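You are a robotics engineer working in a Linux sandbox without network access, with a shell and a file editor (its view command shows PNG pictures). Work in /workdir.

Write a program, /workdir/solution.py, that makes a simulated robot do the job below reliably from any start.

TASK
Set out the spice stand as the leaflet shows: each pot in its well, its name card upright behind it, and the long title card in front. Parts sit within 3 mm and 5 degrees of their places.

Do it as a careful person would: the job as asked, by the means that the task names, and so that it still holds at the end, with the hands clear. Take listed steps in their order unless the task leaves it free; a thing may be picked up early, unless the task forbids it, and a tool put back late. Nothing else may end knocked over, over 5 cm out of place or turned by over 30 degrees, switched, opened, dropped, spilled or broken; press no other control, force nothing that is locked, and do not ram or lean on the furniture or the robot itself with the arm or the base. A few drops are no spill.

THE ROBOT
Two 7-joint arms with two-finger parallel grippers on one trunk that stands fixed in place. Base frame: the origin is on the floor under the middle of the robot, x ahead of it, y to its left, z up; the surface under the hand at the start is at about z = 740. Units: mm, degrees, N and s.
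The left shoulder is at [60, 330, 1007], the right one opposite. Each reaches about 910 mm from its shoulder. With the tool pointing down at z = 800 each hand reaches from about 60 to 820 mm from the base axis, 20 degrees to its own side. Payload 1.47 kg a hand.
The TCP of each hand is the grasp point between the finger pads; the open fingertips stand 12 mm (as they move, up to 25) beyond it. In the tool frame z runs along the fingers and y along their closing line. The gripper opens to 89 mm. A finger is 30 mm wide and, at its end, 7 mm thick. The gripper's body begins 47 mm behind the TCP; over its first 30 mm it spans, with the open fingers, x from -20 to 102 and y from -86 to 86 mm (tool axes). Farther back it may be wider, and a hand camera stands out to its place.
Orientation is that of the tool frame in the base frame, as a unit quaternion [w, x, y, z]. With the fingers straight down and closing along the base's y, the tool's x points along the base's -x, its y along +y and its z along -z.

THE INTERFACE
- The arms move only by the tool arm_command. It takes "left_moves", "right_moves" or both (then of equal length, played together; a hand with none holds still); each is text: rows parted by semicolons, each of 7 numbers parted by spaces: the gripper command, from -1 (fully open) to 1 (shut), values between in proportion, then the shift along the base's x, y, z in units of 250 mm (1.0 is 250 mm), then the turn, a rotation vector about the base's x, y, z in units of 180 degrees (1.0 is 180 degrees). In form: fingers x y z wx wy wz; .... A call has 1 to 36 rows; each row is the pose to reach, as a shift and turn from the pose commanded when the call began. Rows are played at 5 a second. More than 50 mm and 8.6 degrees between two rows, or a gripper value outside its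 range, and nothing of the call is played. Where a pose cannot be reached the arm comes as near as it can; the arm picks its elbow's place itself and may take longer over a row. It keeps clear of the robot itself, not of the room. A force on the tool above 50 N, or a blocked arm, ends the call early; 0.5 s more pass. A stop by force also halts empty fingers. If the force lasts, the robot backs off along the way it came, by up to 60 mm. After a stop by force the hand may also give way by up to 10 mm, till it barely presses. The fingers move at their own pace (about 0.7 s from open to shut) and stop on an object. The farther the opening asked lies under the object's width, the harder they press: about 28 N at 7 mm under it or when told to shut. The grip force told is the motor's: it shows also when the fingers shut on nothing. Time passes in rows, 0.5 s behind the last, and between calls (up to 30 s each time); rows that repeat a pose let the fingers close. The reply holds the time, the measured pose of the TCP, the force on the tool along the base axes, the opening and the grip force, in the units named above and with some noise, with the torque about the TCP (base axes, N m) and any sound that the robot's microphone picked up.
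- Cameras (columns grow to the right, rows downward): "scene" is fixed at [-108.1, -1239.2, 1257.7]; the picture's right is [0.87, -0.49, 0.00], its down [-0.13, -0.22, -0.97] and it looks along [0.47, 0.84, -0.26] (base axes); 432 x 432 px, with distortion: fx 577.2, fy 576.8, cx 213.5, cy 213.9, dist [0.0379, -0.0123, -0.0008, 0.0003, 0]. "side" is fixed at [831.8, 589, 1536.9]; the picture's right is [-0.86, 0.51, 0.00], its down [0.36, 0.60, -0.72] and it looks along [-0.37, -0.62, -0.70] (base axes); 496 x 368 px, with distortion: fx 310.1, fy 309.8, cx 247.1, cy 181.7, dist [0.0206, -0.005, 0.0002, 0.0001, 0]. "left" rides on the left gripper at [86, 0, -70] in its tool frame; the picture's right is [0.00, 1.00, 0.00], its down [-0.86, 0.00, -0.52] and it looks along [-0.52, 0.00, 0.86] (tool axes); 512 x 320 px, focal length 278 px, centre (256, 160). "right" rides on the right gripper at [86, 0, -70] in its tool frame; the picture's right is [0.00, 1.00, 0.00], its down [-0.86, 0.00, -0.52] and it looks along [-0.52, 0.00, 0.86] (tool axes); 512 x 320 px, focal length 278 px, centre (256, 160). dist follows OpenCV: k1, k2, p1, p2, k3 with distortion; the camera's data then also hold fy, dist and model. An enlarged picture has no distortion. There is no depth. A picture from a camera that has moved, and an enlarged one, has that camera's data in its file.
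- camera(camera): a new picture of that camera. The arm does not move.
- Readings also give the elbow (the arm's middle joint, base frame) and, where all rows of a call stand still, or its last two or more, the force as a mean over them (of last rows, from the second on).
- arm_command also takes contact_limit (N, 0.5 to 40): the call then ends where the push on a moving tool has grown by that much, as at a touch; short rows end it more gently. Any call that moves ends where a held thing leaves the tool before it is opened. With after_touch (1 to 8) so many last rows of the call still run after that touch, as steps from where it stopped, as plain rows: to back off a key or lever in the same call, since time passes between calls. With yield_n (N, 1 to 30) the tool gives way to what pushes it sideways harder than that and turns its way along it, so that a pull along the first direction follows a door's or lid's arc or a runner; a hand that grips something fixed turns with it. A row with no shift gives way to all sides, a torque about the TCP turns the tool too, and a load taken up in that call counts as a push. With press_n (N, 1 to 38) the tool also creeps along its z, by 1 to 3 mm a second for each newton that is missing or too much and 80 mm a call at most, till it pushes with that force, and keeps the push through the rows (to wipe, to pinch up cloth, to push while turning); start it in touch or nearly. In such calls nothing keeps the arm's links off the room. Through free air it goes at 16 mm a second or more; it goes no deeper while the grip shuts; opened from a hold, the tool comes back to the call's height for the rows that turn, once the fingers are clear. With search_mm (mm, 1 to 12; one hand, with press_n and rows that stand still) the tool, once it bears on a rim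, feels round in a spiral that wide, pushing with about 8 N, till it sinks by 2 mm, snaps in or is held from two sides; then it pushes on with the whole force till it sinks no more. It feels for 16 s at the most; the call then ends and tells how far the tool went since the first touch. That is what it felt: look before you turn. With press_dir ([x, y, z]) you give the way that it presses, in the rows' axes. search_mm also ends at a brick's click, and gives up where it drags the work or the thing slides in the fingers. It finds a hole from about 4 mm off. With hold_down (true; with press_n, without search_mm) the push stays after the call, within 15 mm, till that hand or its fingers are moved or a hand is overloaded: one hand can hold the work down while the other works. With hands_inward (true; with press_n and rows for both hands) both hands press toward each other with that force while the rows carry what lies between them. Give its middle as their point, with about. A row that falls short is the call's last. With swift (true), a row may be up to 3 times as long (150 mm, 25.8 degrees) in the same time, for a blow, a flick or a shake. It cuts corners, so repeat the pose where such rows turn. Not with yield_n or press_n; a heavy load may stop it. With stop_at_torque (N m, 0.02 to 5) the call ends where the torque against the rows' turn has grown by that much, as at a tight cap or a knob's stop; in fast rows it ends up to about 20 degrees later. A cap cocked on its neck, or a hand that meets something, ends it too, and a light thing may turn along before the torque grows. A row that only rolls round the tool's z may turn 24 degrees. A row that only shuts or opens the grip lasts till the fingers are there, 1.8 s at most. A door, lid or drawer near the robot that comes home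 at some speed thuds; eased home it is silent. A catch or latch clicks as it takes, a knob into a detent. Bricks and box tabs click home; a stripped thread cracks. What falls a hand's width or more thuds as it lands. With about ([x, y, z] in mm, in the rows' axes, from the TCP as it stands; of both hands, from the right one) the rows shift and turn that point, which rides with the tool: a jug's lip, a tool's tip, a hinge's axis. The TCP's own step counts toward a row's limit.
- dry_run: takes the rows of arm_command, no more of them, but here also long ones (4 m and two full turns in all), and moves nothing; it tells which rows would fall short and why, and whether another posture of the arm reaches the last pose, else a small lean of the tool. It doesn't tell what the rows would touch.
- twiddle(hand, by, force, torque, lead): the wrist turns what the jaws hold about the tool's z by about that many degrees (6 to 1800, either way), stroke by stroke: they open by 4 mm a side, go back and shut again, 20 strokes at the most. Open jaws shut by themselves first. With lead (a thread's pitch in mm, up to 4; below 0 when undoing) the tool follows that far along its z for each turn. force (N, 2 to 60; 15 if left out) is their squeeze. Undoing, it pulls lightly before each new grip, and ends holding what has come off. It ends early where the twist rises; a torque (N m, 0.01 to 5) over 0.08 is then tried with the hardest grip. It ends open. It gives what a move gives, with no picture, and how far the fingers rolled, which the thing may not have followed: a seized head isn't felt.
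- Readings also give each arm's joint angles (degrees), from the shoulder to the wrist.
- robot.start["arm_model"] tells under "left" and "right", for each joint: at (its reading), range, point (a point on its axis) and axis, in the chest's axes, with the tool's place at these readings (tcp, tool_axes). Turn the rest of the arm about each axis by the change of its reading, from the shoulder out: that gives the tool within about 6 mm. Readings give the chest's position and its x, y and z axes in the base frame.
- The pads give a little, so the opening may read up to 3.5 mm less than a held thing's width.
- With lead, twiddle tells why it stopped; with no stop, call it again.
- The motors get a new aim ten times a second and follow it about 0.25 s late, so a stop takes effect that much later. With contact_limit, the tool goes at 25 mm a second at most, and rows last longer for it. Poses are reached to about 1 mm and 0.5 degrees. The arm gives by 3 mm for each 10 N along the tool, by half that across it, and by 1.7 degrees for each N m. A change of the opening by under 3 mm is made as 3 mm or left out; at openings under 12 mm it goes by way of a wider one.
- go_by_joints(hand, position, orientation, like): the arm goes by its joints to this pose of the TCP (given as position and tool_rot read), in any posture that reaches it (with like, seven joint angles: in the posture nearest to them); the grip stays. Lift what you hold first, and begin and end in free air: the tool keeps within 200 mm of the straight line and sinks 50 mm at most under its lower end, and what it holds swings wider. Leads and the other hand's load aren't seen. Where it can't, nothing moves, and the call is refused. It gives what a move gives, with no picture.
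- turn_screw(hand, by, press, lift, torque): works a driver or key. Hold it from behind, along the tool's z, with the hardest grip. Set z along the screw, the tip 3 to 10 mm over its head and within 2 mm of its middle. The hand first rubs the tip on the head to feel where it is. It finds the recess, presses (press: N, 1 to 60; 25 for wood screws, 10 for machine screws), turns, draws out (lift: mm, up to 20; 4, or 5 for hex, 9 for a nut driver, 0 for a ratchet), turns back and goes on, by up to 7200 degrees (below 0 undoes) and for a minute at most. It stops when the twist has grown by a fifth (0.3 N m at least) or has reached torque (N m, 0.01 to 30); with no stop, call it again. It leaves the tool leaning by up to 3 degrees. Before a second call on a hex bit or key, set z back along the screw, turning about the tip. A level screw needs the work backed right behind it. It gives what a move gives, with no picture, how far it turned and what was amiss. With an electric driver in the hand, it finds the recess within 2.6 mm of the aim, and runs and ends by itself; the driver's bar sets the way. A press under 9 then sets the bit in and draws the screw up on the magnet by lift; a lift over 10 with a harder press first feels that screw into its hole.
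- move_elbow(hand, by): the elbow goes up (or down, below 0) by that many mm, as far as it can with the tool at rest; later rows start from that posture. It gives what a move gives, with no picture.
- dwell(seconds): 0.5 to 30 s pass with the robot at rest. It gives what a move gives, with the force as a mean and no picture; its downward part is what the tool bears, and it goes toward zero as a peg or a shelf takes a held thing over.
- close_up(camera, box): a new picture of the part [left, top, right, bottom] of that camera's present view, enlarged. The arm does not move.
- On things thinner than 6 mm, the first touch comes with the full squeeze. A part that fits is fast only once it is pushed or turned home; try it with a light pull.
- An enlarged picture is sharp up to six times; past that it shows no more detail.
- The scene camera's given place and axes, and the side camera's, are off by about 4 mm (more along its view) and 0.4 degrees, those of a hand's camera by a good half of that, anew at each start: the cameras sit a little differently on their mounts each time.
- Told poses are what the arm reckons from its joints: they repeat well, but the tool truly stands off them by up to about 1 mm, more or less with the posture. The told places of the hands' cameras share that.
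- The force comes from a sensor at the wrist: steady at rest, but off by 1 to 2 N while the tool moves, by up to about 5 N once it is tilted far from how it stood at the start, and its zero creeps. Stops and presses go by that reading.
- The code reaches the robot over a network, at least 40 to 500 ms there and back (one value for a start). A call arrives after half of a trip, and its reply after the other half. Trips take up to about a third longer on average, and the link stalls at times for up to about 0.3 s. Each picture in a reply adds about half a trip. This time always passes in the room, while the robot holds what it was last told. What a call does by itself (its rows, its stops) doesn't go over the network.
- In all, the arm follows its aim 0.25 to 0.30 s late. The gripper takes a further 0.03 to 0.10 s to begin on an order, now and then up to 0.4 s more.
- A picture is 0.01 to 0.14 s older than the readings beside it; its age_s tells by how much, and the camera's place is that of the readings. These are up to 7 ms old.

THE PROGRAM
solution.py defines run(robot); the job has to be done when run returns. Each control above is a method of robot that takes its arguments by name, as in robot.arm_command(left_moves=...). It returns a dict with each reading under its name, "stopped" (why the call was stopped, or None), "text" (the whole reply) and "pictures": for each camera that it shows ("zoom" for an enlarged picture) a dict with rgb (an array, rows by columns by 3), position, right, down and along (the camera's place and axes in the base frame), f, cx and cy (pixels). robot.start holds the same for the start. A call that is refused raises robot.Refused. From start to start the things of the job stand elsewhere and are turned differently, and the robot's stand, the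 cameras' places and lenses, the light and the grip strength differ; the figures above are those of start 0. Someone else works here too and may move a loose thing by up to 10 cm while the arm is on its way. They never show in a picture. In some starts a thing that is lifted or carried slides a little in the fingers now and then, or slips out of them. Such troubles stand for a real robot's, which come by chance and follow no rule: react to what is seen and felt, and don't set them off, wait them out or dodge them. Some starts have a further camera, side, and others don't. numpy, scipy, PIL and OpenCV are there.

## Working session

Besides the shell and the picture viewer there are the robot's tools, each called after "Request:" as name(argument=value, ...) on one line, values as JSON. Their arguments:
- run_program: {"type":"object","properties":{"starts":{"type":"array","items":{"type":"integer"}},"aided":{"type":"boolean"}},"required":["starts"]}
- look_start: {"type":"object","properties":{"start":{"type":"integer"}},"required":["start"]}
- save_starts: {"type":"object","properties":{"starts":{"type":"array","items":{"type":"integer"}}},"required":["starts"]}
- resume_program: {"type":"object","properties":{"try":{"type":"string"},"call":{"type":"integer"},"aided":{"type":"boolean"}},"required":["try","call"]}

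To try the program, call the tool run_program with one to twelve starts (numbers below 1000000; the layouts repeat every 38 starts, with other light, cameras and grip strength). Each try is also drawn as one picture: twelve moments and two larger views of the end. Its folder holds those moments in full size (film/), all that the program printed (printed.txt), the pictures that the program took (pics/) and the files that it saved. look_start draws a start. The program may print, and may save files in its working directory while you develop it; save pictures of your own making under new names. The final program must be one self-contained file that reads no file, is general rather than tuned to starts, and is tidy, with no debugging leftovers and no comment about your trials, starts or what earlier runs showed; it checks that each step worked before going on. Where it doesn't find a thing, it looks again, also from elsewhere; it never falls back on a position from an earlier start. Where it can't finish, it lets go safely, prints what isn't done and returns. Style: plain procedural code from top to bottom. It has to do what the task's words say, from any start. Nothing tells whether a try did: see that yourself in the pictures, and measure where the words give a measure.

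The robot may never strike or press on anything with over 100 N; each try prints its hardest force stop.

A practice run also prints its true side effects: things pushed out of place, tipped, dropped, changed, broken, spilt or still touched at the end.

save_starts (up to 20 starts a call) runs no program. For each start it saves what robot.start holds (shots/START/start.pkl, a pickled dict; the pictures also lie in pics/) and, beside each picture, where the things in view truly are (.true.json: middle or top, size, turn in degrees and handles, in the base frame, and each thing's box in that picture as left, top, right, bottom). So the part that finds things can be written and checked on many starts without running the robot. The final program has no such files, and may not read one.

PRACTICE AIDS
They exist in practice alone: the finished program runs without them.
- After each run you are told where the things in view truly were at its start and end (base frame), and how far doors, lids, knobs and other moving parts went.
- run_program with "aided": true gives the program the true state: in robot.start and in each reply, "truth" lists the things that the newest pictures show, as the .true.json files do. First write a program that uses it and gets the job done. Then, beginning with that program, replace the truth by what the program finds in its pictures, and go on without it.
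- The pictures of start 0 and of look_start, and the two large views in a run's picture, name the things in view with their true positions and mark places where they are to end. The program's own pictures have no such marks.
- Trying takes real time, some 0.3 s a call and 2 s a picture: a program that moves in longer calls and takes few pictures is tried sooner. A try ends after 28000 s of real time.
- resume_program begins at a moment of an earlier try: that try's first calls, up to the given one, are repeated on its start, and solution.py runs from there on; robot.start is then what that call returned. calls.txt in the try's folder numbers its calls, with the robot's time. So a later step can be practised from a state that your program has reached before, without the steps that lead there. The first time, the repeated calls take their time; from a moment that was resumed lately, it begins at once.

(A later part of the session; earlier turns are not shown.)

```bash
cd /workdir && cat src/e_work.py
```

```text
# ----------------------------------------------------------------- planning

HOVER = DEPTH + SAG + 3  # how far above its seat a part is measured
LEEWAY = 38  # how far from its place the stand may be left
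HAND_SKIN = {opening: skin(hand_boxes(opening)) for opening in (14, 60, 70)}


def hand_for(name):
    return "left" if name in POTS else "right"


def in_seat(name, pose):
    """Whether a part at this pose is down in its place."""
    return norm((pose - POSE["stand"] @ SEAT[name])[:3, 3]) < 3 and abs(pose[2, 0]) < np.sin(np.radians(3))


def seated(name):
    return CARRIER.get(name) == "stand" and in_seat(name, POSE[name])


def approach_opening(name):
    return 60 if name in POTS else 14


def grips(name):
    """The hand's possible poses in a part's frame, each with a cost."""
    if name in POTS:
        return [(at(z=POT_HEIGHT - 8, ry=-tilt) @ DOWN @ at(z=-12), abs(tilt - 5) / 4) for tilt in (0, 5, 10, 15)]
    length, height = CARD_SIZE[name]
    choices = []
    for x, flip, tilt in itertools.product((0, -37, 37) if length > 100 else (0,), (0, 180), range(-40, 41, 5)):
        overlap = 0.5 - 15 * np.sin(np.radians(abs(tilt))) if length > 100 else 13
        grip = at(x, 0, height - overlap, rz=flip) @ at(ry=tilt) @ DOWN @ at(z=-12)
        choices.append((grip, (tilt / 12) ** 2 * (5 if length > 100 else 1) + abs(x) / 10))
    return choices


def pose_cost(name, pose, lift, obstacles=None):
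    """A cost for the hand's pose at a part: for strain on the arm and, with obstacles, for lack of room."""
    hand = hand_for(name)
    total = strain(hand, pose) + strain(hand, raised(pose, lift))
    total += abs(roll(hand, pose) - (70 if hand == "left" else 270)) / 40
    if obstacles and total < 300:
        gap = clearance(placed(pose, HAND_SKIN[approach_opening(name)]), obstacles)
        total += max(0, 6 - gap) ** 2 / 2 + 30 * max(0, 0.5 - gap)
    return total


def plan_seat(name, stand, grip, obstacles=None):
    """The cheapest way to seat a part held by this grip: the cost, and its seat in the stand's frame."""
    seats = [SEAT[name] @ at(rz=turn) for turn in (range(0, 360, 10) if name in POTS else [0])]
    options = [(pose_cost(name, stand @ seat @ grip, HOVER, obstacles), seat) for seat in seats]
    return min(options, key=lambda option: option[0])


def plan_take(name, stand, obstacles=None):
    """The cheapest way to take a part so that it can be seated.

    Returns the cost, how the part turns as it is gripped, and the hand's pose in its frame then.
    """
    if name in POTS:
        turns = [(at(rz=turn), 0) for turn in range(0, 360, 10)]
    else:
        turns = [(at(rx=lean), 6 * lean ** 2) for lean in (0, -1, 1, -2, 2)]
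    options = []
    for grip, price in grips(name):
        price += plan_seat(name, stand, grip, obstacles)[0]
        options += [(price + extra + pose_cost(name, POSE[name] @ turn @ grip, DEPTH, obstacles), turn, grip)
                    for turn, extra in turns]
    return min(options, key=lambda option: option[0])


def near_face():
    """The stand's side that faces the robot: a pose on it, with x pointing at the stand's weight."""
    faces = [POSE["stand"] @ at(y=15, rz=turn) @ at(x=-depth)
             for turn, depth in ((0, 111), (90, 111), (180, 111), (270, 81))]
    return max(faces, key=lambda face: face[0, 0])


def plan_pull():
    """How far to draw the stand toward the robot so that all its places are in easy reach."""
    stand, inward = POSE["stand"], -near_face()[:3, 0]
    points, obstacles = placed(stand, skin(BOXES["stand"])), things("stand")
    waiting, options = [name for name in STEPS if name not in LOST and not seated(name)], []
    for distance in (0, 20, LEEWAY + 2, 60, 75, 90, 105, 120):
        shifts = [distance * at(rz=turn)[:3, :3] @ inward for turn in (0, -6, 6, -12, 12)]
        gaps = [min(clearance(points + k * shift, obstacles) for k in (0.25, 0.5, 0.75, 1)) for shift in shifts]
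        shift, gap = max(zip(shifts, gaps), key=lambda option: min(option[1], 6))
        cost = sum(plan_take(name, at(*shift) @ stand)[0] for name in waiting)
        options.append((cost + (distance > 0) * (15 + distance / 3 + 10 * max(0, 3 - gap))
                        + 30 * (distance > LEEWAY + 2), shift))
    return min(options, key=lambda option: option[0])[1]


def watch_pose(name):
    """Where the left hand sees a card's slot nearly face on, clear of the right arm."""
    seat = POSE["stand"] @ SEAT[name]
    target = placed(seat, (0, 0, HOVER))
    arm = np.linspace(SHOULDER["right"][:2], target[:2], 40)
    options = []
    for side, turn in itertools.product((90, -90), range(-45, 46, 5)):
        bearing = heading(seat[:, 0]) + side + turn
        if not -115 < (bearing + 180) % 360 - 180 < 0:
            continue
        pose = viewpoint("left", target, bearing, 56, 310)
        room = norm(arm - placed(pose, (0, 0, -247))[:2], axis=1).min()
        options.append((strain("left", pose) + abs(turn) / 2 + max(0, 200 - room) / 2, pose))
    return min(options, key=lambda option: option[0])[1]


def cheapest(hand, name, opening, choices):
    """Of these priced poses of a hand at a pot, the cost and the pose of the one with most ease and room."""
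    obstacles, options = things(name) + [TABLE_TOP], []
    for price, pose in choices:
        cost = price + strain(hand, pose) + strain(hand, raised(pose, 40)) + 20 * (1 + pose[2, 2])
        cost += max(0, slack(hand, pose) - 230) / 4
        gap = -20
        if pose[2, 2] < -0.49 and cost < 500:
            gap = min(clearance(placed(backed(pose, by), HAND_SKIN[opening]), obstacles) for by in (0, 35))
        options.append((cost + max(0, 5 - gap) ** 2 + 40 * max(0, 1 - gap), pose))
    return min(options, key=lambda option: option[0])


def free_spot(hand, name):
    """A clear place on the table near a pot, in easy reach of this hand and the left one."""
    obstacles, options = things(name), []
    for x, y in itertools.product(range(340, 700, 30), range(-90, 421, 30)):
        spot = at(x, POSE["stand"][1, 3] + y, TABLE)
        reach = max(abs(norm((spot[:3, 3] - SHOULDER[arm])[:2]) - 550) for arm in (hand, "left"))
        room = min(70, clearance(spot[:3, 3], obstacles))
        options.append((reach / 3 + norm((spot - POSE[name])[:2, 3]) / 30 - room, spot))
    return min(options, key=lambda option: option[0])[1]


def plan_put_down(hand, name, spot, grip, opening):
    """The cost and the hand's pose to put a pot down as near upright as can be; grip is taken from its middle."""
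    choices = []
    for angle, price in ((0, 0), (15, 4), (30, 10), (90, 70), (120, 85)):
        for lean, turn in itertools.product({angle, -angle}, range(0, 360, 30)):
            height = np.abs(at(ry=lean)[2, :3]) @ (POT_RADIUS, 0, POT_HEIGHT / 2)
            choices.append((price, spot @ at(rz=turn) @ at(z=height, ry=lean) @ grip))
    return cheapest(hand, name, opening, choices)


def plan_righting(hand, name, pose, opening):
    """The cost and the hand's poses to take a pot at this pose, and to put it down on the free table."""
    by_wall = [at(ry=angle) @ DOWN @ at(z=-15) for angle in range(0, 360, 15)]
    by_ends = [at(ry=90) @ DOWN @ at(z=-15, rz=flip) for flip in (90, -90)]
    spot, options = free_spot(hand, name), []
    for grip in by_wall + by_ends:
        choices = [(0, pose @ MIDDLE @ at(rz=spin) @ grip) for spin in range(0, 360, 15)]
        cost, taking = cheapest(hand, name, opening, choices)
        extra, putting = plan_put_down(hand, name, spot, grip, opening)
        options.append((cost + extra, taking, putting))
    return min(options, key=lambda option: option[0])


# ----------------------------------------------------------------- the work

def lower(hand, goal, step=3, limit=4):
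    """Go down by feel; returns how far above the goal the hand came to rest."""
    move(hand, goal, step=step, still=2, limit=limit)
    return tool(hand)[2, 3] - goal[2, 3]


def rise(hand, by):
    move(hand, eased(hand, raised(AIM[hand], by)), step=15, still=3)


def view_of(name, hand):
    """A new view of the stand or the rack, in which it has been measured again."""
    view = take_view(hand)
    if not follow(view, name):
        raise Trouble("the %s is not where it was" % name)
    return view


def draw_stand_near():
    """Take the stand by the wall between two empty wells and draw it within easy reach."""
    filled = [SEAT[name][:2, 3] for name in load("stand") if name in POTS]
    walls = [(x, y, z) for _, y, z in WELLS[::3] for x in (-37, 37)
             if all(norm(well - (x, y)) > 40 for well in filled)]
    hands = [hand for hand in SHOULDER if not load(hand)]
    shift, options = plan_pull(), []
    if not walls or not shift.any():
        return
    for hand, (x, y, z), flip, tilt in itertools.product(hands, walls, (90, 270), (0, 6, 12)):
        grip = at(x, y, z - 9 + tilt / 4, rz=flip) @ at(ry=-tilt) @ DOWN @ at(z=-fingertip(42))
        pose = POSE["stand"] @ grip
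        gap = clearance(placed(pose, skin(hand_boxes(42)[-3:])), things())
        cost = strain(hand, pose) + strain(hand, at(*shift) @ pose)
        options.append((cost + tilt / 2 + z / 5 + max(0, 10 - gap) ** 2, hand, grip))
    _, hand, grip = min(options, key=lambda option: option[0])
    park(other(hand))
    travel(hand, eased(hand, raised(POSE["stand"] @ grip, 60)), 44)
    view_of("stand", hand)
    goal = at(*shift) @ POSE["stand"]
    if lower(hand, POSE["stand"] @ grip) < 3:
        set_fingers(hand, 20)
        if width(hand) > 24:
            before = tool(hand)
            move(hand, goal @ grip, step=5, still=3, limit=25)
            note("stand", at(*(tool(hand) - before)[:2, 3]) @ POSE["stand"])
        set_fingers(hand, 44)
    rise(hand, 60)
    view_of("stand", hand)
    if norm((POSE["stand"] - goal)[:2, 3]) > 15:
        raise Trouble("the stand did not come along")


def push_stand_back():
    """Ease the stand back toward where it was drawn from, with two fingertips on its near face."""
    way, face = (ROBOT["home"] - POSE["stand"])[:3, 3], near_face()
    if norm(way) < LEEWAY + 6 or way @ face[:3, 0] < norm(way) / 2:
        return
    shift = at(*way * (1 - (LEEWAY - 8) / norm(way)))
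    pose = face @ at(z=12, ry=-16) @ DOWN @ at(15, 0, -fingertip(75))
    hand = min(SHOULDER, key=lambda hand: strain(hand, pose) + strain(hand, shift @ pose))
    grip, away = inv(POSE["stand"]) @ pose, at(*-18 * face[:3, 0])
    park(other(hand))
    travel(hand, raised(away @ pose, 110), 75)
    view_of("stand", hand)
    before = POSE["stand"]
    move(hand, raised(away @ before @ grip, 50), step=20, still=0)
    if lower(hand, away @ before @ grip, 5) < 3:
        move(hand, at(*-8 * face[:3, 0]) @ before @ grip, step=3, still=0, limit=25)
        move(hand, shift @ before @ grip, step=1, still=3, limit=25)
        note("stand", at(*(tool(hand) - before @ grip)[:2, 3]) @ before)
    move(hand, away @ AIM[hand], step=3, still=0)
    rise(hand, 110)
    view_of("stand", hand)
    if norm((ROBOT["home"] - POSE["stand"])[:3, 3]) > LEEWAY + 6:
        raise Trouble("the stand did not slide back")


def look_again(name):
    """Find a part anew, with all that stands about it."""
    if name in CARDS:
        find_cards(POSE["rack"][:2, 3])
    elif name in find_pots(POSE[name][:2, 3]):
        lose(name)
        raise Trouble("the %s was not found" % name)


def still_there(view, name):
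    """Look at a part from above before taking it; returns whether all is where it was."""
    before = dict(POSE)
    if name in CARDS:
        seen = follow(view, CARRIER[name])
    else:
        found = spot_pots(view, POSE[name], [pot for pot in POTS if pot not in CARRIER], 120)
        POSE.update(found)
        seen = name in found
    if not seen:
        look_again(name)
    elif name in CARDS:
        slot = POSE[name] @ at(rx=-np.degrees(np.arcsin(POSE[name][2, 1])))
        pose, quality = fit_in_slot(view, name, slot)
        POSE[name] = pose if quality > SURE and leans(pose) else slot
    return seen and all(norm((POSE[thing] - pose)[:3, 3]) < 6 for thing, pose in before.items())


def grasp(hand, name, pose):
    """Go down to a part, grip it and lift it a little; returns whether the hand has it."""
    opening = OPENING[hand]
    move(hand, eased(hand, backed(pose, 38)), step=15, still=0)
    if lower(hand, pose, 5, 6) > 3:
        return False
    set_fingers(hand, 30 if name in POTS else 0)
    if not holds(hand, name) or width(hand) > opening - 9:
        set_fingers(hand, opening)
        return False
    ROBOT["taken from"] = POSE[name] = tool(hand) @ inv(pose) @ POSE[name]
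    CARRIER[name] = hand
    move(hand, raised(AIM[hand], DEPTH + 2), step=6)
    return True


def let_go(name):
    hand = CARRIER.pop(name)
    set_fingers(hand, width(hand) + (14 if name in POTS else 10.5))


def back_off(hand):
    move(hand, eased(hand, backed(AIM[hand], 45)), step=10, still=0)
    rise(hand, 50)


def put_down(hand, name, pose=None):
    """Lower a held part by feel and let it go: a pot on the free table, a card where it was taken from."""
    if name in CARDS:
        pose = ROBOT["taken from"] @ inv(POSE[name]) @ tool(hand)
    elif pose is None:
        grip = inv(POSE[name] @ MIDDLE) @ tool(hand)
        grip = at(rz=90 - heading(grip[:, 1])) @ grip
        pose = plan_put_down(hand, name, free_spot(hand, name), grip, 60)[1]
    travel(hand, eased(hand, raised(pose, HOVER)))
    lower(hand, raised(pose, -6))
    let_go(name)
    lose(name)
    back_off(hand)


def post_other_hand(name):
    """The hand that does not set this part goes out of the way or, for a card, to where it can watch."""
    if name in POTS:
        park("right")
    else:
        travel("left", watch_pose(name), FULLY_OPEN)


def take(name):
    """Pick a part up."""
    hand = hand_for(name)
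    for _ in range(5):
        post_other_hand(name)
        _, turn, grip = plan_take(name, POSE["stand"], things(name))
        travel(hand, eased(hand, raised(POSE[name] @ turn @ grip, 70)), approach_opening(name))
        if still_there(take_view(hand), name):
            POSE[name] = POSE[name] @ turn
            if grasp(hand, name, POSE[name] @ grip):
                return
            POSE[name] = POSE[name] @ inv(turn)
            rise(hand, 70)
            look_again(name)
    raise Trouble("the %s could not be taken" % name)


def watch(name):
    """A close view of a card and the stand, from the left hand, tied to the stand's known pose."""
    view = take_view("left", placed(POSE["stand"] @ SEAT[name], (0, 0, HOVER)), 250)
    guesses = [POSE["stand"]] + sweep(view, POSE["stand"], EDGES["stand"], 8, [0])
    pose, quality = best_fit(view, "stand", guesses, (3, 3, 1.5, 0.15, 0.15, 0.4))
    if quality < SURE:
        raise Trouble("the stand is not where it was")
    view["pose"] = POSE["stand"] @ inv(pose) @ view["pose"]
    return view


def measure_held(name):
    """Measure the stand, and how the part lies in the fingers; returns whether it can be seated so."""
    hand = hand_for(name)
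    view = view_of("stand", hand)
    if name in POTS:
        guess = POSE[name] @ at(rz=heading((inv(POSE[name]) @ tool(hand))[:, 1]) - 90)
        spreads = (5, 0.7, 5, 0.5, 6, 0)
        pose, quality = fit(view, name, guess, spreads, 4)
        if quality < 0.8:
            slid = [guess @ at(x, 0, z + 30, ry=turn) @ at(z=-30)
                    for x in (-7, 0, 7) for z in (-12, -6, 0, 6, 12) for turn in range(-42, 43, 14)]
            pose, quality = best_fit(view, name, [pose] + slid, spreads)
        pose = pose @ inv(guess) @ POSE[name]
    else:
        pose, quality = fit_askew(watch(name), name, [POSE[name]], (5, 0.05, 5, 0.02, 5, 0.02))
    if quality < 0.45:
        return False
    POSE[name] = pose
    return name in CARDS or -pose[:3, 2] @ tool(hand)[:3, 2] > np.cos(np.radians(30))


def seating(name, seat, lift):
    """The hand's pose that brings the part it holds this far above its seat."""
    return raised(POSE["stand"] @ seat, lift) @ inv(POSE[name]) @ tool(hand_for(name))


def steady_card(hand, pose):
    """Stand a card on its edge: the fingers close in without gripping it, and open again."""
    move(hand, pose, opening=4.2, still=7)
    set_fingers(hand, 13)


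def seat_part(name):
    """Bring the held part over its place, set it in and let go."""
    hand = hand_for(name)
    post_other_hand(name)
    _, seat = plan_seat(name, POSE["stand"], inv(POSE[name]) @ tool(hand), things(name))
    travel(hand, eased(hand, seating(name, seat, HOVER)))
    for _ in range(6):
        expected = seating(name, seat, 0)
        if not measure_held(name):
            break
        change = parts(inv(expected) @ seating(name, seat, 0))
        if norm(change[:3]) > 6 or norm(change[3:]) > 4:
            travel(hand, eased(hand, seating(name, seat, HOVER)))
            continue
        move(hand, seating(name, seat, DEPTH + 6), step=8)
        goal = seating(name, seat, 0.3)
        short = lower(hand, goal, 2.5)
        if 3 < short < DEPTH - 4:
            short = lower(hand, goal, 1.5, 7)
        if short < 5:
            resting = tool(hand)
            let_go(name)
            POSE[name], CARRIER[name] = POSE["stand"] @ seat, "stand"
            if name in CARDS:
                steady_card(hand, resting)
            move(hand, raised(AIM[hand], 28), step=10, still=0)
            rise(hand, 40)
            return
        move(hand, eased(hand, raised(AIM[hand], HOVER - short)), step=8, still=3)
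    if name in POTS:
        put_down(hand, name)
    raise Trouble("the %s could not be seated as it lay in the fingers" % name)


def how_it_sits(view, name):
    """What a view from above shows of a part in its place: "right", "leaning" or "unseen"."""
    pose, quality = (fit_in_well if name in POTS else fit_in_slot)(view, name, POSE["stand"] @ SEAT[name])
    if quality < 0.5 or not in_seat(name, pose):
        return "unseen"
    POSE[name] = pose
    return "leaning" if name in CARDS and leans(pose) else "right"


def straighten(name):
    """Reach over the top of a card that leans in its slot, and stand it up."""
    seat, (length, height) = POSE["stand"] @ SEAT[name], CARD_SIZE[name]
    overlap, opening = (13, 14) if name == "title card" else (7, 20)
    foot = seat @ at(y=0.8 * np.sign(parts(inv(seat) @ POSE[name])[3]))
    points, places, options = skin(hand_boxes(opening)), (-37, 37) if length > 100 else (0,), []
    for hand, x, flip, tilt in itertools.product(SHOULDER, places, (0, 180), range(-50, 51, 10)):
        pose = foot @ at(x, 0, height - overlap + 15 * np.sin(np.radians(abs(tilt))), rz=flip) @ at(ry=tilt)
        pose = pose @ DOWN @ at(z=-fingertip(opening))
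        gap = clearance(placed(pose, points), things(name))
        cost = strain(hand, pose) + strain(hand, raised(pose, 20))
        options.append((cost + (tilt / 12) ** 2 + max(0, 3 - gap) ** 2 + 8 * (hand == "left"), hand, pose))
    _, hand, pose = min(options, key=lambda option: option[0])
    park(other(hand))
    travel(hand, eased(hand, raised(pose, 40)), opening)
    pose = inv(POSE["stand"]) @ pose
    view_of("stand", hand)
    pose = POSE["stand"] @ pose
    move(hand, raised(pose, overlap + 4), step=10, still=0)
    if lower(hand, pose, 3, 3) < 3:
        steady_card(hand, pose)
    move(hand, raised(AIM[hand], 18), step=10, still=0)
    rise(hand, 35)


def look_at(name, target, distance, turn=0, slant=27):
    """A slanting view of a point of the stand or the rack, across its slots."""
    options = []
    for hand, side in itertools.product(SHOULDER, (90, -90)):
        pose = viewpoint(hand, placed(POSE[name], target), heading(POSE[name][:, 0]) + side + turn, slant, distance)
        cost = strain(hand, pose) + norm((pose - tool(hand))[:3, 3]) / 40 + max(0, slack(hand, pose) - 330)
        options.append((cost + 100 * bool(load(hand)), hand, pose))
    _, hand, pose = min(options, key=lambda option: option[0])
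    park(other(hand))
    travel(hand, pose, FULLY_OPEN)
    return view_of(name, hand)


def check_part(name, just_set):
    """Look closely at a part in its place and mend what is amiss; returns whether it sat right."""
    state = how_it_sits(view_of("stand", hand_for(name)), name) if just_set else "unseen"
    for distance, turn, slant in ((220, 20, 27), (220, -35, 27), (250, 0, 45)):
        if state == "unseen":
            state = how_it_sits(look_at("stand", placed(SEAT[name], (0, 0, 35)), distance, turn, slant), name)
    if state == "leaning":
        straighten(name)
    if state == "unseen":
        lose(name)
    return state == "right"


def right_pot(name):
    """Pick a fallen pot up and put it on the free table: upright if there is room to, else as it lies."""
    centre, options = (POSE[name] @ MIDDLE)[:3, 3], []
    hand = nearer_hand(centre)
    for price, pose, opening in ((0, POSE[name], 60), (150, at(*centre) @ inv(MIDDLE), 70)):
        cost, taking, putting = plan_righting(hand, name, pose, opening)
        options.append((price + cost, taking, putting, opening))
    cost, taking, putting, opening = min(options, key=lambda option: option[0])
    if cost > 800:
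        raise Trouble("the %s lies out of reach" % name)
    park(other(hand))
    travel(hand, eased(hand, backed(taking, 55)), opening)
    if grasp(hand, name, taking):
        put_down(hand, name, putting)
    else:
        back_off(hand)


def recover_pot(name):
    """Find a pot that has gone missing, and bring it to where it can be taken again."""
    for _ in range(6):
        if name in CARRIER:
            withdraw(CARRIER[name])
        lose(name)
        pose = POSE[name] = find_fallen(name)
        upright = pose[2, 2] > 0.99
        if upright and norm((pose - POSE["stand"] @ SEAT[name])[:3, 3]) < 5:
            POSE[name], CARRIER[name] = POSE["stand"] @ SEAT[name], "stand"
            return
        if upright and abs(pose[2, 3] - floor_under(pose)) < 5:
            POSE[name] = at(*pose[:2, 3], floor_under(pose))
            return
        right_pot(name)
    raise Trouble("the %s could not be stood up" % name)


def recover_card(name):
    """Find a card that has dropped into its own slot or a free one of the rack, straight or askew."""
    find_cards(POSE["rack"][:2, 3])
    slots = [("stand", SEAT[name])]
    for (x, y, _), shape in zip(RACK_SLOTS, CARDS):
        filled = any(norm(placed(POSE["rack"], (x, y, BOARD)) - POSE[card][:3, 3]) < 20 for card in load("rack"))
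        if CARD_SIZE[shape] == CARD_SIZE[name] and not filled:
            slots.append(("rack", at(x, y, BOARD)))
    slots.sort(key=lambda entry: norm((POSE[entry[0]] @ entry[1] - LOST[name])[:2, 3]))
    for (carrier, slot), turn in itertools.product(slots[:2], (15, -25)):
        view = look_at(carrier, placed(slot, (0, 0, 35)), 260, turn, 48)
        guesses = [POSE[carrier] @ slot @ at(rx=lean) for lean in (0, -6, 6, -12, 12)]
        pose, quality = fit_askew(view, name, guesses, (5, 0.5, 5, 2, 5, 1))
        if quality > SURE and has_colour(view, name, pose):
            POSE[name], CARRIER[name] = pose, carrier
            return
    raise Trouble("the %s does not stand in a slot" % name)


def set_part(name):
    """Get a part into its place from wherever it is; returns whether there was anything to do."""
    for attempt in range(5):
        if name in LOST:
            (recover_pot if name in POTS else recover_card)(name)
            del LOST[name]
        to_set = not seated(name)
        if to_set:
            if name not in load(hand_for(name)):
                take(name)
            seat_part(name)
        if check_part(name, to_set):
            return to_set or attempt > 0
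    raise Trouble("the %s does not sit right" % name)


def inspect():
    """Look the whole stand over; returns the parts that are not seen to sit right."""
    view = look_at("stand", (0, 0, 60), 300)
    return [name for name in STEPS if how_it_sits(view, name) != "right"]


def regroup():
    """After any trouble: lift the hands clear, and find the stand again."""
    for hand in ("right", "left"):
        park(hand)
    if "stand" in POSE:
        find_stand("right" if load("left") else "left", POSE["stand"][:2, 3])


def persist(step, *arguments):
    """Do a step; after trouble, regroup and try again."""
    for attempt in range(5):
        try:
            if attempt:
                regroup()
                if step is set_part:
                    draw_stand_near()
            return step(*arguments)
        except (Trouble, ROBOT["robot"].Refused) as trouble:
            print("Trouble: %s." % trouble)
    raise Trouble("the trouble does not go away")


def survey():
    """Find the stand, the pots and the cards."""
    for hand in SHOULDER:
        park(hand)
    calibrate("left", (650, 20))
    x, y = POSE["stand"][:2, 3]
    if find_pots((x, y + 245)):
        raise Trouble("the pots were not all found")
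    calibrate("right", (x, y))
    find_cards((x, y - 270))


def finish():
    """Put the stand back and look it over, till there is nothing left to mend."""
    for _ in range(4):
        persist(push_stand_back)
        if not any([persist(set_part, name) for name in persist(inspect)]):
            return
    raise Trouble("the parts do not stay right")


def withdraw(hand):
    """Put down what a hand still holds, and take the hand out of the way."""
    for name in load(hand):
        put_down(hand, name)
    park(hand)


def run(robot):
    ROBOT.update(robot=robot, readings=robot.start)
    for hand in SHOULDER:
        AIM[hand], OPENING[hand], MOUNT[hand] = tool(hand), FULLY_OPEN, at()
    try:
        persist(survey)
        persist(draw_stand_near)
        for name in STEPS:
            persist(set_part, name)
        finish()
        print("The spice stand is set out.")
    except Trouble as trouble:
        print("Not finished: %s." % trouble)
        print("Not in place:", ", ".join(name for name in STEPS if not seated(name)) or "nothing")
    for hand in ("right", "left"):
        try:
            withdraw(hand)
        except (Trouble, robot.Refused) as trouble:
            print("The %s hand is not clear: %s." % (hand, trouble))
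```

```bash
cd /workdir && cat src/a_model.py src/c_motion.py
```

```text
"""Set out the spice stand as its leaflet shows.

The left hand sets the pots. The right hand sets the cards while the left
hand's camera watches them. Poses are 4 x 4 matrices in the base frame, in mm.
"""
import itertools

import cv2
import numpy as np
from numpy.linalg import inv, norm
from scipy.optimize import least_squares, linear_sum_assignment
from scipy.spatial.transform import Rotation

# ------------------------------------------------------------------ the job

# The leaflet's rows, from left to right as seen from the stand's front.
BACK_ROW = ("salt", "pepper", "sumac")
FRONT_ROW = ("paprika", "turmeric", "oregano")
COLOURS = {"salt": (180, 175, 170), "pepper": (62, 60, 58), "sumac": (105, 65, 115),
           "paprika": (155, 62, 55), "turmeric": (175, 142, 55), "oregano": (78, 118, 68),
           "title": (55, 90, 135), "wood": (170, 125, 80)}
POTS = [spice + " pot" for spice in BACK_ROW + FRONT_ROW]
CARDS = [spice + " card" for spice in BACK_ROW + FRONT_ROW] + ["title card"]
STEPS = POTS[:3] + CARDS[:3] + POTS[3:] + CARDS[3:]

# A thing's frame: origin under its middle, x to the right, y to the back, z up.
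TABLE = 740.0
BOARD = 12.0
TIERS = ((-96, -74, 19), (-74, 11, 30), (11, 96, 56))  # front, back, height
WELLS = [(x, y, z) for y, z in ((42, 56), (-43, 30)) for x in (-74, 0, 74)]
SLOTS = [(x, y + 39, z) for x, y, z in WELLS] + [(0, -87, 19)]
RACK_SLOTS = [(x, y, 24) for y in (80, 0) for x in (-72, 0, 72)] + [(0, -80, 24)]
DEPTH = 13.0  # of wells and slots
POT_RADIUS, POT_HEIGHT = 22.5, 38.0
CARD_SIZE = {name: (150, 38) if name == "title card" else (50, 66) for name in CARDS}
CARD_THICKNESS = 2.3

SHOULDER = {"left": np.array([60.0, 330.0, 1007.0]), "right": np.array([60.0, -330.0, 1007.0])}
FULLY_OPEN = 88.8

ROBOT = {}    # the robot and its last readings
AIM = {}      # the pose that each hand was last sent to
OPENING = {}  # the opening that each hand was last asked for
MOUNT = {}    # how each hand's camera truly sits, from where it is said to
POSE = {}     # where each thing was last seen
CARRIER = {}  # what a thing rides on: the stand, the rack or a hand
LOST = {}     # where each missing part was last


class Trouble(Exception):
    """A step did not go as it should."""


# ----------------------------------------------------------------- geometry

def at(x=0.0, y=0.0, z=0.0, rx=0.0, ry=0.0, rz=0.0):
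    """A pose from a shift and a rotation vector in degrees."""
    pose = np.eye(4)
    pose[:3, :3] = cv2.Rodrigues(np.radians([float(rx), ry, rz]))[0]
    pose[:3, 3] = x, y, z
    return pose


def parts(pose):
    """The six numbers from which at() makes this pose."""
    return np.r_[pose[:3, 3], Rotation.from_matrix(pose[:3, :3]).as_rotvec(degrees=True)]


def heading(vector):
    return np.degrees(np.arctan2(vector[1], vector[0]))


def placed(pose, points):
    return np.asarray(points, float) @ pose[:3, :3].T + pose[:3, 3]


def placed_edges(pose, edges):
    return np.c_[placed(pose, edges[:, :3]), edges[:, 3:] @ pose[:3, :3].T]


def line(a, b, spacing=3.0):
    """Edge samples (point, tangent) between two corners."""
    a, b = np.array(a, float), np.array(b, float)
    length = norm(b - a)
    steps = np.linspace(1.2, length - 1.2, max(3, int(length / spacing)))
    return np.c_[a + np.outer(steps / length, b - a), np.tile((b - a) / length, (len(steps), 1))]


def rectangle(x, y, z, half_x, half_y, spacing=3.0):
    corners = [(x + i * half_x, y + j * half_y, z) for i, j in ((-1, -1), (1, -1), (1, 1), (-1, 1))]
    return np.vstack([line(corners[k - 1], corners[k], spacing) for k in range(4)])


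def circle(x, y, z, radius, count=40):
    c, s = np.cos(np.arange(count) * 2 * np.pi / count), np.sin(np.arange(count) * 2 * np.pi / count)
    return np.c_[x + radius * c, y + radius * s, z + 0 * c, -s, c, 0 * c]


def block(xs, ys, zs, turn=0.0):
    """A box, as its pose and half sizes, from its limits."""
    limits = np.array([xs, ys, zs], float)
    return at(rz=turn) @ at(*limits.mean(1)), np.abs(np.diff(limits)[:, 0]) / 2


def build_shapes():
    """The edges that each thing shows, and the boxes that it fills."""
    edges, boxes = {}, {}
    stand = [line((-111, 96, 56), (111, 96, 56), 4)]
    for front, back, z in TIERS:
        stand += [line((-111, front, z), (111, front, z), 4)]
        stand += [line((x, front, z), (x, back, z)) for x in (-111, 111)]
    for x, y, z in WELLS:
        stand += [circle(x, y, z, 25.5), circle(x, y, z - 2, 23.5)]
    stand += [rectangle(*slot, CARD_SIZE[name][0] / 2 + 1.3, 3.2) for slot, name in zip(SLOTS, CARDS)]
    edges["stand"] = np.vstack(stand)
    boxes["stand"] = [block((-111, 111), (front, back), (0, z)) for front, back, z in TIERS]

    rack = [rectangle(0, y, 24, 108, 9) for y in (-80, 0, 80)] + [rectangle(0, 0, BOARD, 110, 120, 6)]
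    rack += [rectangle(*slot, CARD_SIZE[name][0] / 2 + 1.3, 3) for slot, name in zip(RACK_SLOTS, CARDS)]
    edges["rack"] = np.vstack(rack)
    boxes["rack"] = [block((-110, 110), (-120, 120), (0, BOARD))]
    boxes["rack"] += [block((-108, 108), (y - 9, y + 9), (BOARD, 24)) for y in (-80, 0, 80)]

    edges["pot board"] = rectangle(0, 0, BOARD, 85, 120)
    boxes["pot board"] = [block((-85, 85), (-120, 120), (0, BOARD))]

    for name in POTS:
        edges[name] = np.vstack([circle(0, 0, POT_HEIGHT - 1, POT_RADIUS), circle(0, 0, POT_HEIGHT, 19.5),
                                 circle(0, 0, 1.7, POT_RADIUS)])
        boxes[name] = [block((-21.5, 21.5), (-5.8, 5.8), (0, POT_HEIGHT), turn) for turn in range(0, 180, 30)]
    for name, (length, height) in CARD_SIZE.items():
        faces = [rectangle(0, height / 2, z * CARD_THICKNESS / 2, length / 2, height / 2, 2) for z in (-1, 1)]
        edges[name] = placed_edges(at(rx=90), np.vstack(faces))
        boxes[name] = [block((-length / 2, length / 2), (-CARD_THICKNESS / 2, CARD_THICKNESS / 2), (0, height))]
    return edges, boxes


EDGES, BOXES = build_shapes()
SEAT = {name: at(x, y, z - DEPTH) for name, (x, y, z) in zip(POTS + CARDS, WELLS + SLOTS)}
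DOWN = at(ry=180)
MIDDLE = at(z=POT_HEIGHT / 2)  # of a pot
TABLE_TOP = block((0, 1200), (-900, 900), (0, TABLE))


def fingertip(opening):
    """How far the fingertips stand beyond the TCP at this opening."""
    return np.interp(opening, (30, 45, 62, 75, FULLY_OPEN), (24.4, 23.3, 21, 17.5, 12))


def hand_boxes(opening):
    """The fingers, the gripper's body, the wrist and the camera, in the tool frame."""
    tip, gap = fingertip(opening), opening / 2
    boxes = []
    for side in (-1, 1):
        boxes += [block((-15, 15), (side * gap, side * (gap + 7)), (tip - 42, tip)),
                  block((-15, 15), (side * gap, side * (gap + 13)), (tip - 42, tip - 9)),
                  block((-15, 15), (side * gap, side * (gap + 20)), (-47, tip - 42)),
                  block((-12, 12), (side * gap, side * (55 + 0.7 * gap)), (-77, tip - 58))]
    return boxes + [block((-20, 20), (-55, 55), (-77, -47)), block((-42, 42), (-55, 55), (-290, -77)),
                    block((42, 102), (-24, 24), (-110, -47))]


def things(*leave_out):
    """The boxes of all known things, in the base frame."""
    return [(POSE[name] @ pose, half) for name in BOXES if name in POSE and name not in leave_out
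            for pose, half in BOXES[name]]


def in_boxes(points, boxes):
    """The points in each box's own frame, and the boxes' half sizes."""
    poses, halves = (np.array(column) for column in zip(*boxes))
    return (np.atleast_2d(points) - poses[:, None, :3, 3]) @ poses[:, :3, :3], halves[:, None]


def hidden(points, eye, boxes, margin):
    """Which points have a box between them and the eye."""
    start, half = in_boxes(points, boxes)
    ray = in_boxes(eye, boxes)[0] - start + 1e-9
    a, b = (-half - margin - start) / ray, (half + margin - start) / ray
    enter, leave = np.minimum(a, b).max(2).clip(0), np.maximum(a, b).min(2)
    return ((enter < leave) & (leave < 1)).any(0)


def skin(boxes, spacing=9.0):
    """Points along the edges of the boxes."""
    points = []
    for pose, half in boxes:
        axes = [np.linspace(-h, h, min(12, 2 + int(2 * h / spacing))) for h in half]
        grid = np.array(list(itertools.product(*axes)))
        points.append(placed(pose, grid[(np.abs(grid) > half - 1e-6).sum(1) >= 2]))
    return np.vstack(points)


def clearance(points, boxes):
    """The least distance from the points to the boxes; negative inside one."""
    local, half = in_boxes(points, boxes)
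    outside = np.abs(local) - half
    return (norm(outside.clip(0), axis=2) + outside.max(2).clip(None, 0)).min()


# ------------------------------------------------------------------- motion

SAG = 20  # room kept under a carried part, which may slide down in the fingers


def other(hand):
    return "left" if hand == "right" else "right"


def nearer_hand(point):
    return "left" if point[1] > -60 else "right"


def tool(hand):
    """The measured pose of a hand's TCP."""
    w, x, y, z = ROBOT["readings"][hand + "_tool_rot"]
    pose = at(*ROBOT["readings"][hand + "_position"])
    pose[:3, :3] = Rotation.from_quat([x, y, z, w]).as_matrix()
    return pose


def width(hand):
    return ROBOT["readings"][hand + "_width"]


def solid(hand):
    return [(tool(hand) @ pose, half) for pose, half in hand_boxes(width(hand))]


def load(hand):
    return [name for name, carrier in CARRIER.items() if carrier == hand]


def holds(hand, name):
    """Whether the part keeps the fingers apart."""
    return width(hand) > (35 if name in POTS else CARD_THICKNESS / 2)


def lose(name):
    CARRIER.pop(name, None)
    LOST[name] = POSE.pop(name, LOST.get(name))


def carry_along(carrier, old, new):
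    for name in load(carrier):
        POSE[name] = new @ inv(old) @ POSE[name]


def from_shoulder(hand, pose):
    """From the shoulder to the wrist, in the base frame and in the tool's."""
    span = pose[:3, 3] - 247 * pose[:3, 2] - SHOULDER[hand]
    return span, span @ pose[:3, :3]


def slack(hand, pose):
    """How far the arm is from full stretch."""
    x, y, z = from_shoulder(hand, pose)[1]
    return 648.8 - np.hypot(z, np.hypot(x, y) - 76)


def roll(hand, pose):
    """The last joint's angle; it cannot pass 0 = 360, where the camera faces the shoulder."""
    return heading(from_shoulder(hand, pose)[1] * (-1, -1, 1)) % 360


def bend(hand, pose):
    """About how far the tool is bent off the forearm, with the elbow up."""
    x, y, z = span = from_shoulder(hand, pose)[0]
    droop = np.degrees(np.arccos(np.clip((norm(span) ** 2 + 34400) / (702 * norm(span)), -1, 1)))
    forearm = at(rz=heading((x, y))) @ at(ry=droop - heading((np.hypot(x, y), z)))
    return np.degrees(np.arccos(np.clip(forearm[:3, 0] @ pose[:3, 2], -1, 1)))


def strain(hand, pose):
    """A cost for poses that are hard on the arm, or that bring its camera near what stands behind the work."""
    spare, turn = slack(hand, pose), 180 - abs(roll(hand, pose) - 180)
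    cost = max(0, 32 - spare) ** 2 / 12 + 20 * max(0, 4 - spare) + max(0, 35 - turn) ** 2 / 10
    cost += max(0, 50 - bend(hand, pose)) ** 2 / 10
    return cost + 30 * max(0, pose[0, 0] - 0.3) * (pose[0, 3] > 520)


def eased(hand, pose):
    """The pose, leaned outward as far as is needed to reach it with ease."""
    x, y, _ = pose[:3, 3] - SHOULDER[hand]
    for lean in range(30):
        leaned = at(*pose[:3, 3], *np.array([y, -x, 0]) * lean / np.hypot(x, y)) @ at(*-pose[:3, 3]) @ pose
        if slack(hand, leaned) >= 14:
            break
    return leaned


def path(hand, start, goal, step):
    """Poses along the straight way to the goal, turning the way that the last joint allows."""
    axis = np.cross(start[:3, 2], goal[:3, 2])
    swing = axis / (norm(axis) + 1e-12) * np.degrees(np.arctan2(norm(axis), start[:3, 2] @ goal[:3, 2]))
    twist = heading((inv(at(0, 0, 0, *swing) @ start) @ goal)[:, 0])
    first = roll(hand, start)
    measured = 180 + ROBOT["readings"][hand + "_joint angles"][6] * (1 if hand == "left" else -1)
    if abs(measured - first) > 330:
        first += 360 * np.sign(measured - first)
    wanted = first - roll(hand, goal) + heading(from_shoulder(hand, start)[0]) - heading(from_shoulder(hand, goal)[0])
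    twist += 360 * round((wanted - twist) / 360)
    shift = goal[:3, 3] - start[:3, 3]
    count = int(np.ceil(max(1, norm(shift) / step, (abs(twist) + norm(swing)) / min(8, step / 3))))
    return [at(*(start[:3, 3] + k * shift), *k * swing) @ at(*-start[:3, 3]) @ start @ at(rz=k * twist)
            for k in np.arange(1, count + 1) / count]


def move(hand, *goals, opening=None, step=35, still=1, limit=None):
    """Go straight from goal to goal. With a force limit, returns whether the hand touched."""
    OPENING[hand] = OPENING[hand] if opening is None else opening
    poses, fingers = [], np.clip(1 - 2 * OPENING[hand] / FULLY_OPEN, -1, 1)
    for start, goal in zip((AIM[hand],) + goals, goals):
        poses += poses[-1:] + path(hand, start, goal, step)
    poses += (poses[-1:] or [AIM[hand]]) * still
    while poses:
        now, poses, before = poses[:30], poses[30:], tool(hand)
        rows = [np.r_[fingers, (pose - AIM[hand])[:3, 3] / 250, parts(pose @ inv(AIM[hand]))[3:] / 180]
                for pose in now]
        arguments = {hand + "_moves": ";".join(" ".join("%.6f" % value for value in row) for row in rows)}
        if limit:
            arguments["contact_limit"] = limit
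        ROBOT["readings"] = ROBOT["robot"].arm_command(**arguments)
        carry_along(hand, before, tool(hand))
        stopped, miss = ROBOT["readings"]["stopped"], parts(inv(now[-1]) @ tool(hand))
        for name in load(hand):
            if not holds(hand, name):
                AIM[hand] = tool(hand)
                lose(name)
                raise Trouble("the %s slipped out of the fingers" % name)
        AIM[hand] = now[-1]
        if stopped or (not limit and (norm(miss[:3]) > 1.8 or norm(miss[3:]) > 1.2)):
            AIM[hand] = tool(hand)
        elif still > 1 and not poses and not limit:  # keeps the tally of aims from drifting off
            AIM[hand] = now[-1] @ at(*0.2 * miss)
        if stopped and limit:
            return True
        if stopped or norm(miss[:3]) > (18 if limit else 8) or norm(miss[3:]) > 4:
            AIM[hand] = tool(hand)
            raise Trouble("the %s arm was stopped: %s" % (hand, stopped or "it fell short"))
    return False


def set_fingers(hand, opening):
    move(hand, opening=opening, still=3)


def raised(pose, by):
    return at(z=by) @ pose


def backed(pose, by):
    """A hand's pose drawn upward as steeply as it can be with each finger kept in its own plane."""
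    up = np.array([0, 0, 1]) - pose[2, 1] * pose[:3, 1]
    return at(*by * up / norm(up)) @ pose


def travel(hand, goal, opening=None):
    """Go to the goal, over everything that stands between, and no higher than that."""
    if abs(ROBOT["readings"][hand + "_joint angles"][0]) > 100:
        park(hand)
    start, widest = AIM[hand], max(width(hand), opening or 0)
    carried = [(inv(tool(hand)) @ raised(POSE[name], -sag) @ pose, half)
               for name in load(hand) for pose, half in BOXES[name] for sag in (0, SAG)]
    points = skin(hand_boxes(widest) + carried)
    obstacles = things(*load(hand)) + [TABLE_TOP]
    if norm(parts(inv(start) @ goal)) < 1.5 and opening in (None, OPENING[hand]):
        return
    for height in np.arange(min(start[2, 3], goal[2, 3]), 1200, 4):
        first, last = (eased(hand, raised(pose, max(0, height - pose[2, 3]))) for pose in (start, goal))
        if all(clearance(placed(pose, points), obstacles) > 9 for pose in [first] + path(hand, first, last, 15)):
            break
    if first[2, 3] > start[2, 3] + 1:
        move(hand, first, step=20, still=0)
    arrives = last[2, 3] < goal[2, 3] + 1
    move(hand, last, opening=opening, step=25 if load(hand) else 40, still=3 if arrives else 0)
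    if not np.allclose(last, goal, atol=0.01):
        move(hand, goal, step=15, still=3)


def park(hand):
    """Put a hand out of the way, with its arm's joints unwound."""
    side = 1 if hand == "left" else -1
    goal = at(560, 480 * side, 1020, rz=75 * side) @ DOWN
    natural = np.array([-17, 12, 0, 88, 0, 80, (roll(hand, goal) - 180) * side])
    if norm((AIM[hand] - goal)[:3, 3]) < 5:
        return
    if AIM[hand][2, 3] < 950:
        move(hand, eased(hand, raised(AIM[hand], 955 - AIM[hand][2, 3])), step=20, still=0)
    x, y, z, w = Rotation.from_matrix(goal[:3, :3]).as_quat().tolist()
    before = tool(hand)
    try:
        ROBOT["readings"] = ROBOT["robot"].go_by_joints(hand=hand, position=goal[:3, 3].tolist(),
                                                        orientation=[w, x, y, z], like=natural.tolist())
    except ROBOT["robot"].Refused:
        return move(hand, goal)
    carry_along(hand, before, tool(hand))
    AIM[hand] = goal if norm((tool(hand) - goal)[:3, 3]) < 5 else tool(hand)


def viewpoint(hand, target, bearing, slant, distance):
    """A hand's pose, in easy reach, whose camera has the target in view above the fingertips."""
    pose = at(*target, rz=bearing) @ at(ry=-slant) @ at(z=distance, ry=21) @ DOWN @ at(-86, 0, 70)
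    x, y, _ = target - SHOULDER[hand]
    for lean in range(0, 50, 2):
        leaned = at(*target, *np.array([y, -x, 0]) * lean / np.hypot(x, y)) @ at(*-target) @ pose
        if slack(hand, leaned) > 30:
            break
    return leaned


def take_view(hand, point=None, span=None):
    """A new picture of a hand's camera; with a point, enlarged to span mm around it."""
    blockers = solid("left") + solid("right")
    if point is None:
        return make_view(ROBOT["robot"].camera(camera=hand)["pictures"][hand], hand, blockers)
    local = placed(inv(tool(hand) @ at(86, 0, -70) @ at(ry=-31.2) @ at(rz=90)), point)
    size = np.array([8, 5]) * int(np.clip(span * 278 / local[2] / 8, 12, 64))
    corner = (local[:2] / local[2] * 278 + (256, 160) - size / 2).clip(0, (512, 320) - size).astype(int)
    reply = ROBOT["robot"].close_up(camera=hand, box=[*corner.tolist(), *(corner + size).tolist()])
    return make_view(reply["pictures"]["zoom"], hand, blockers)
```

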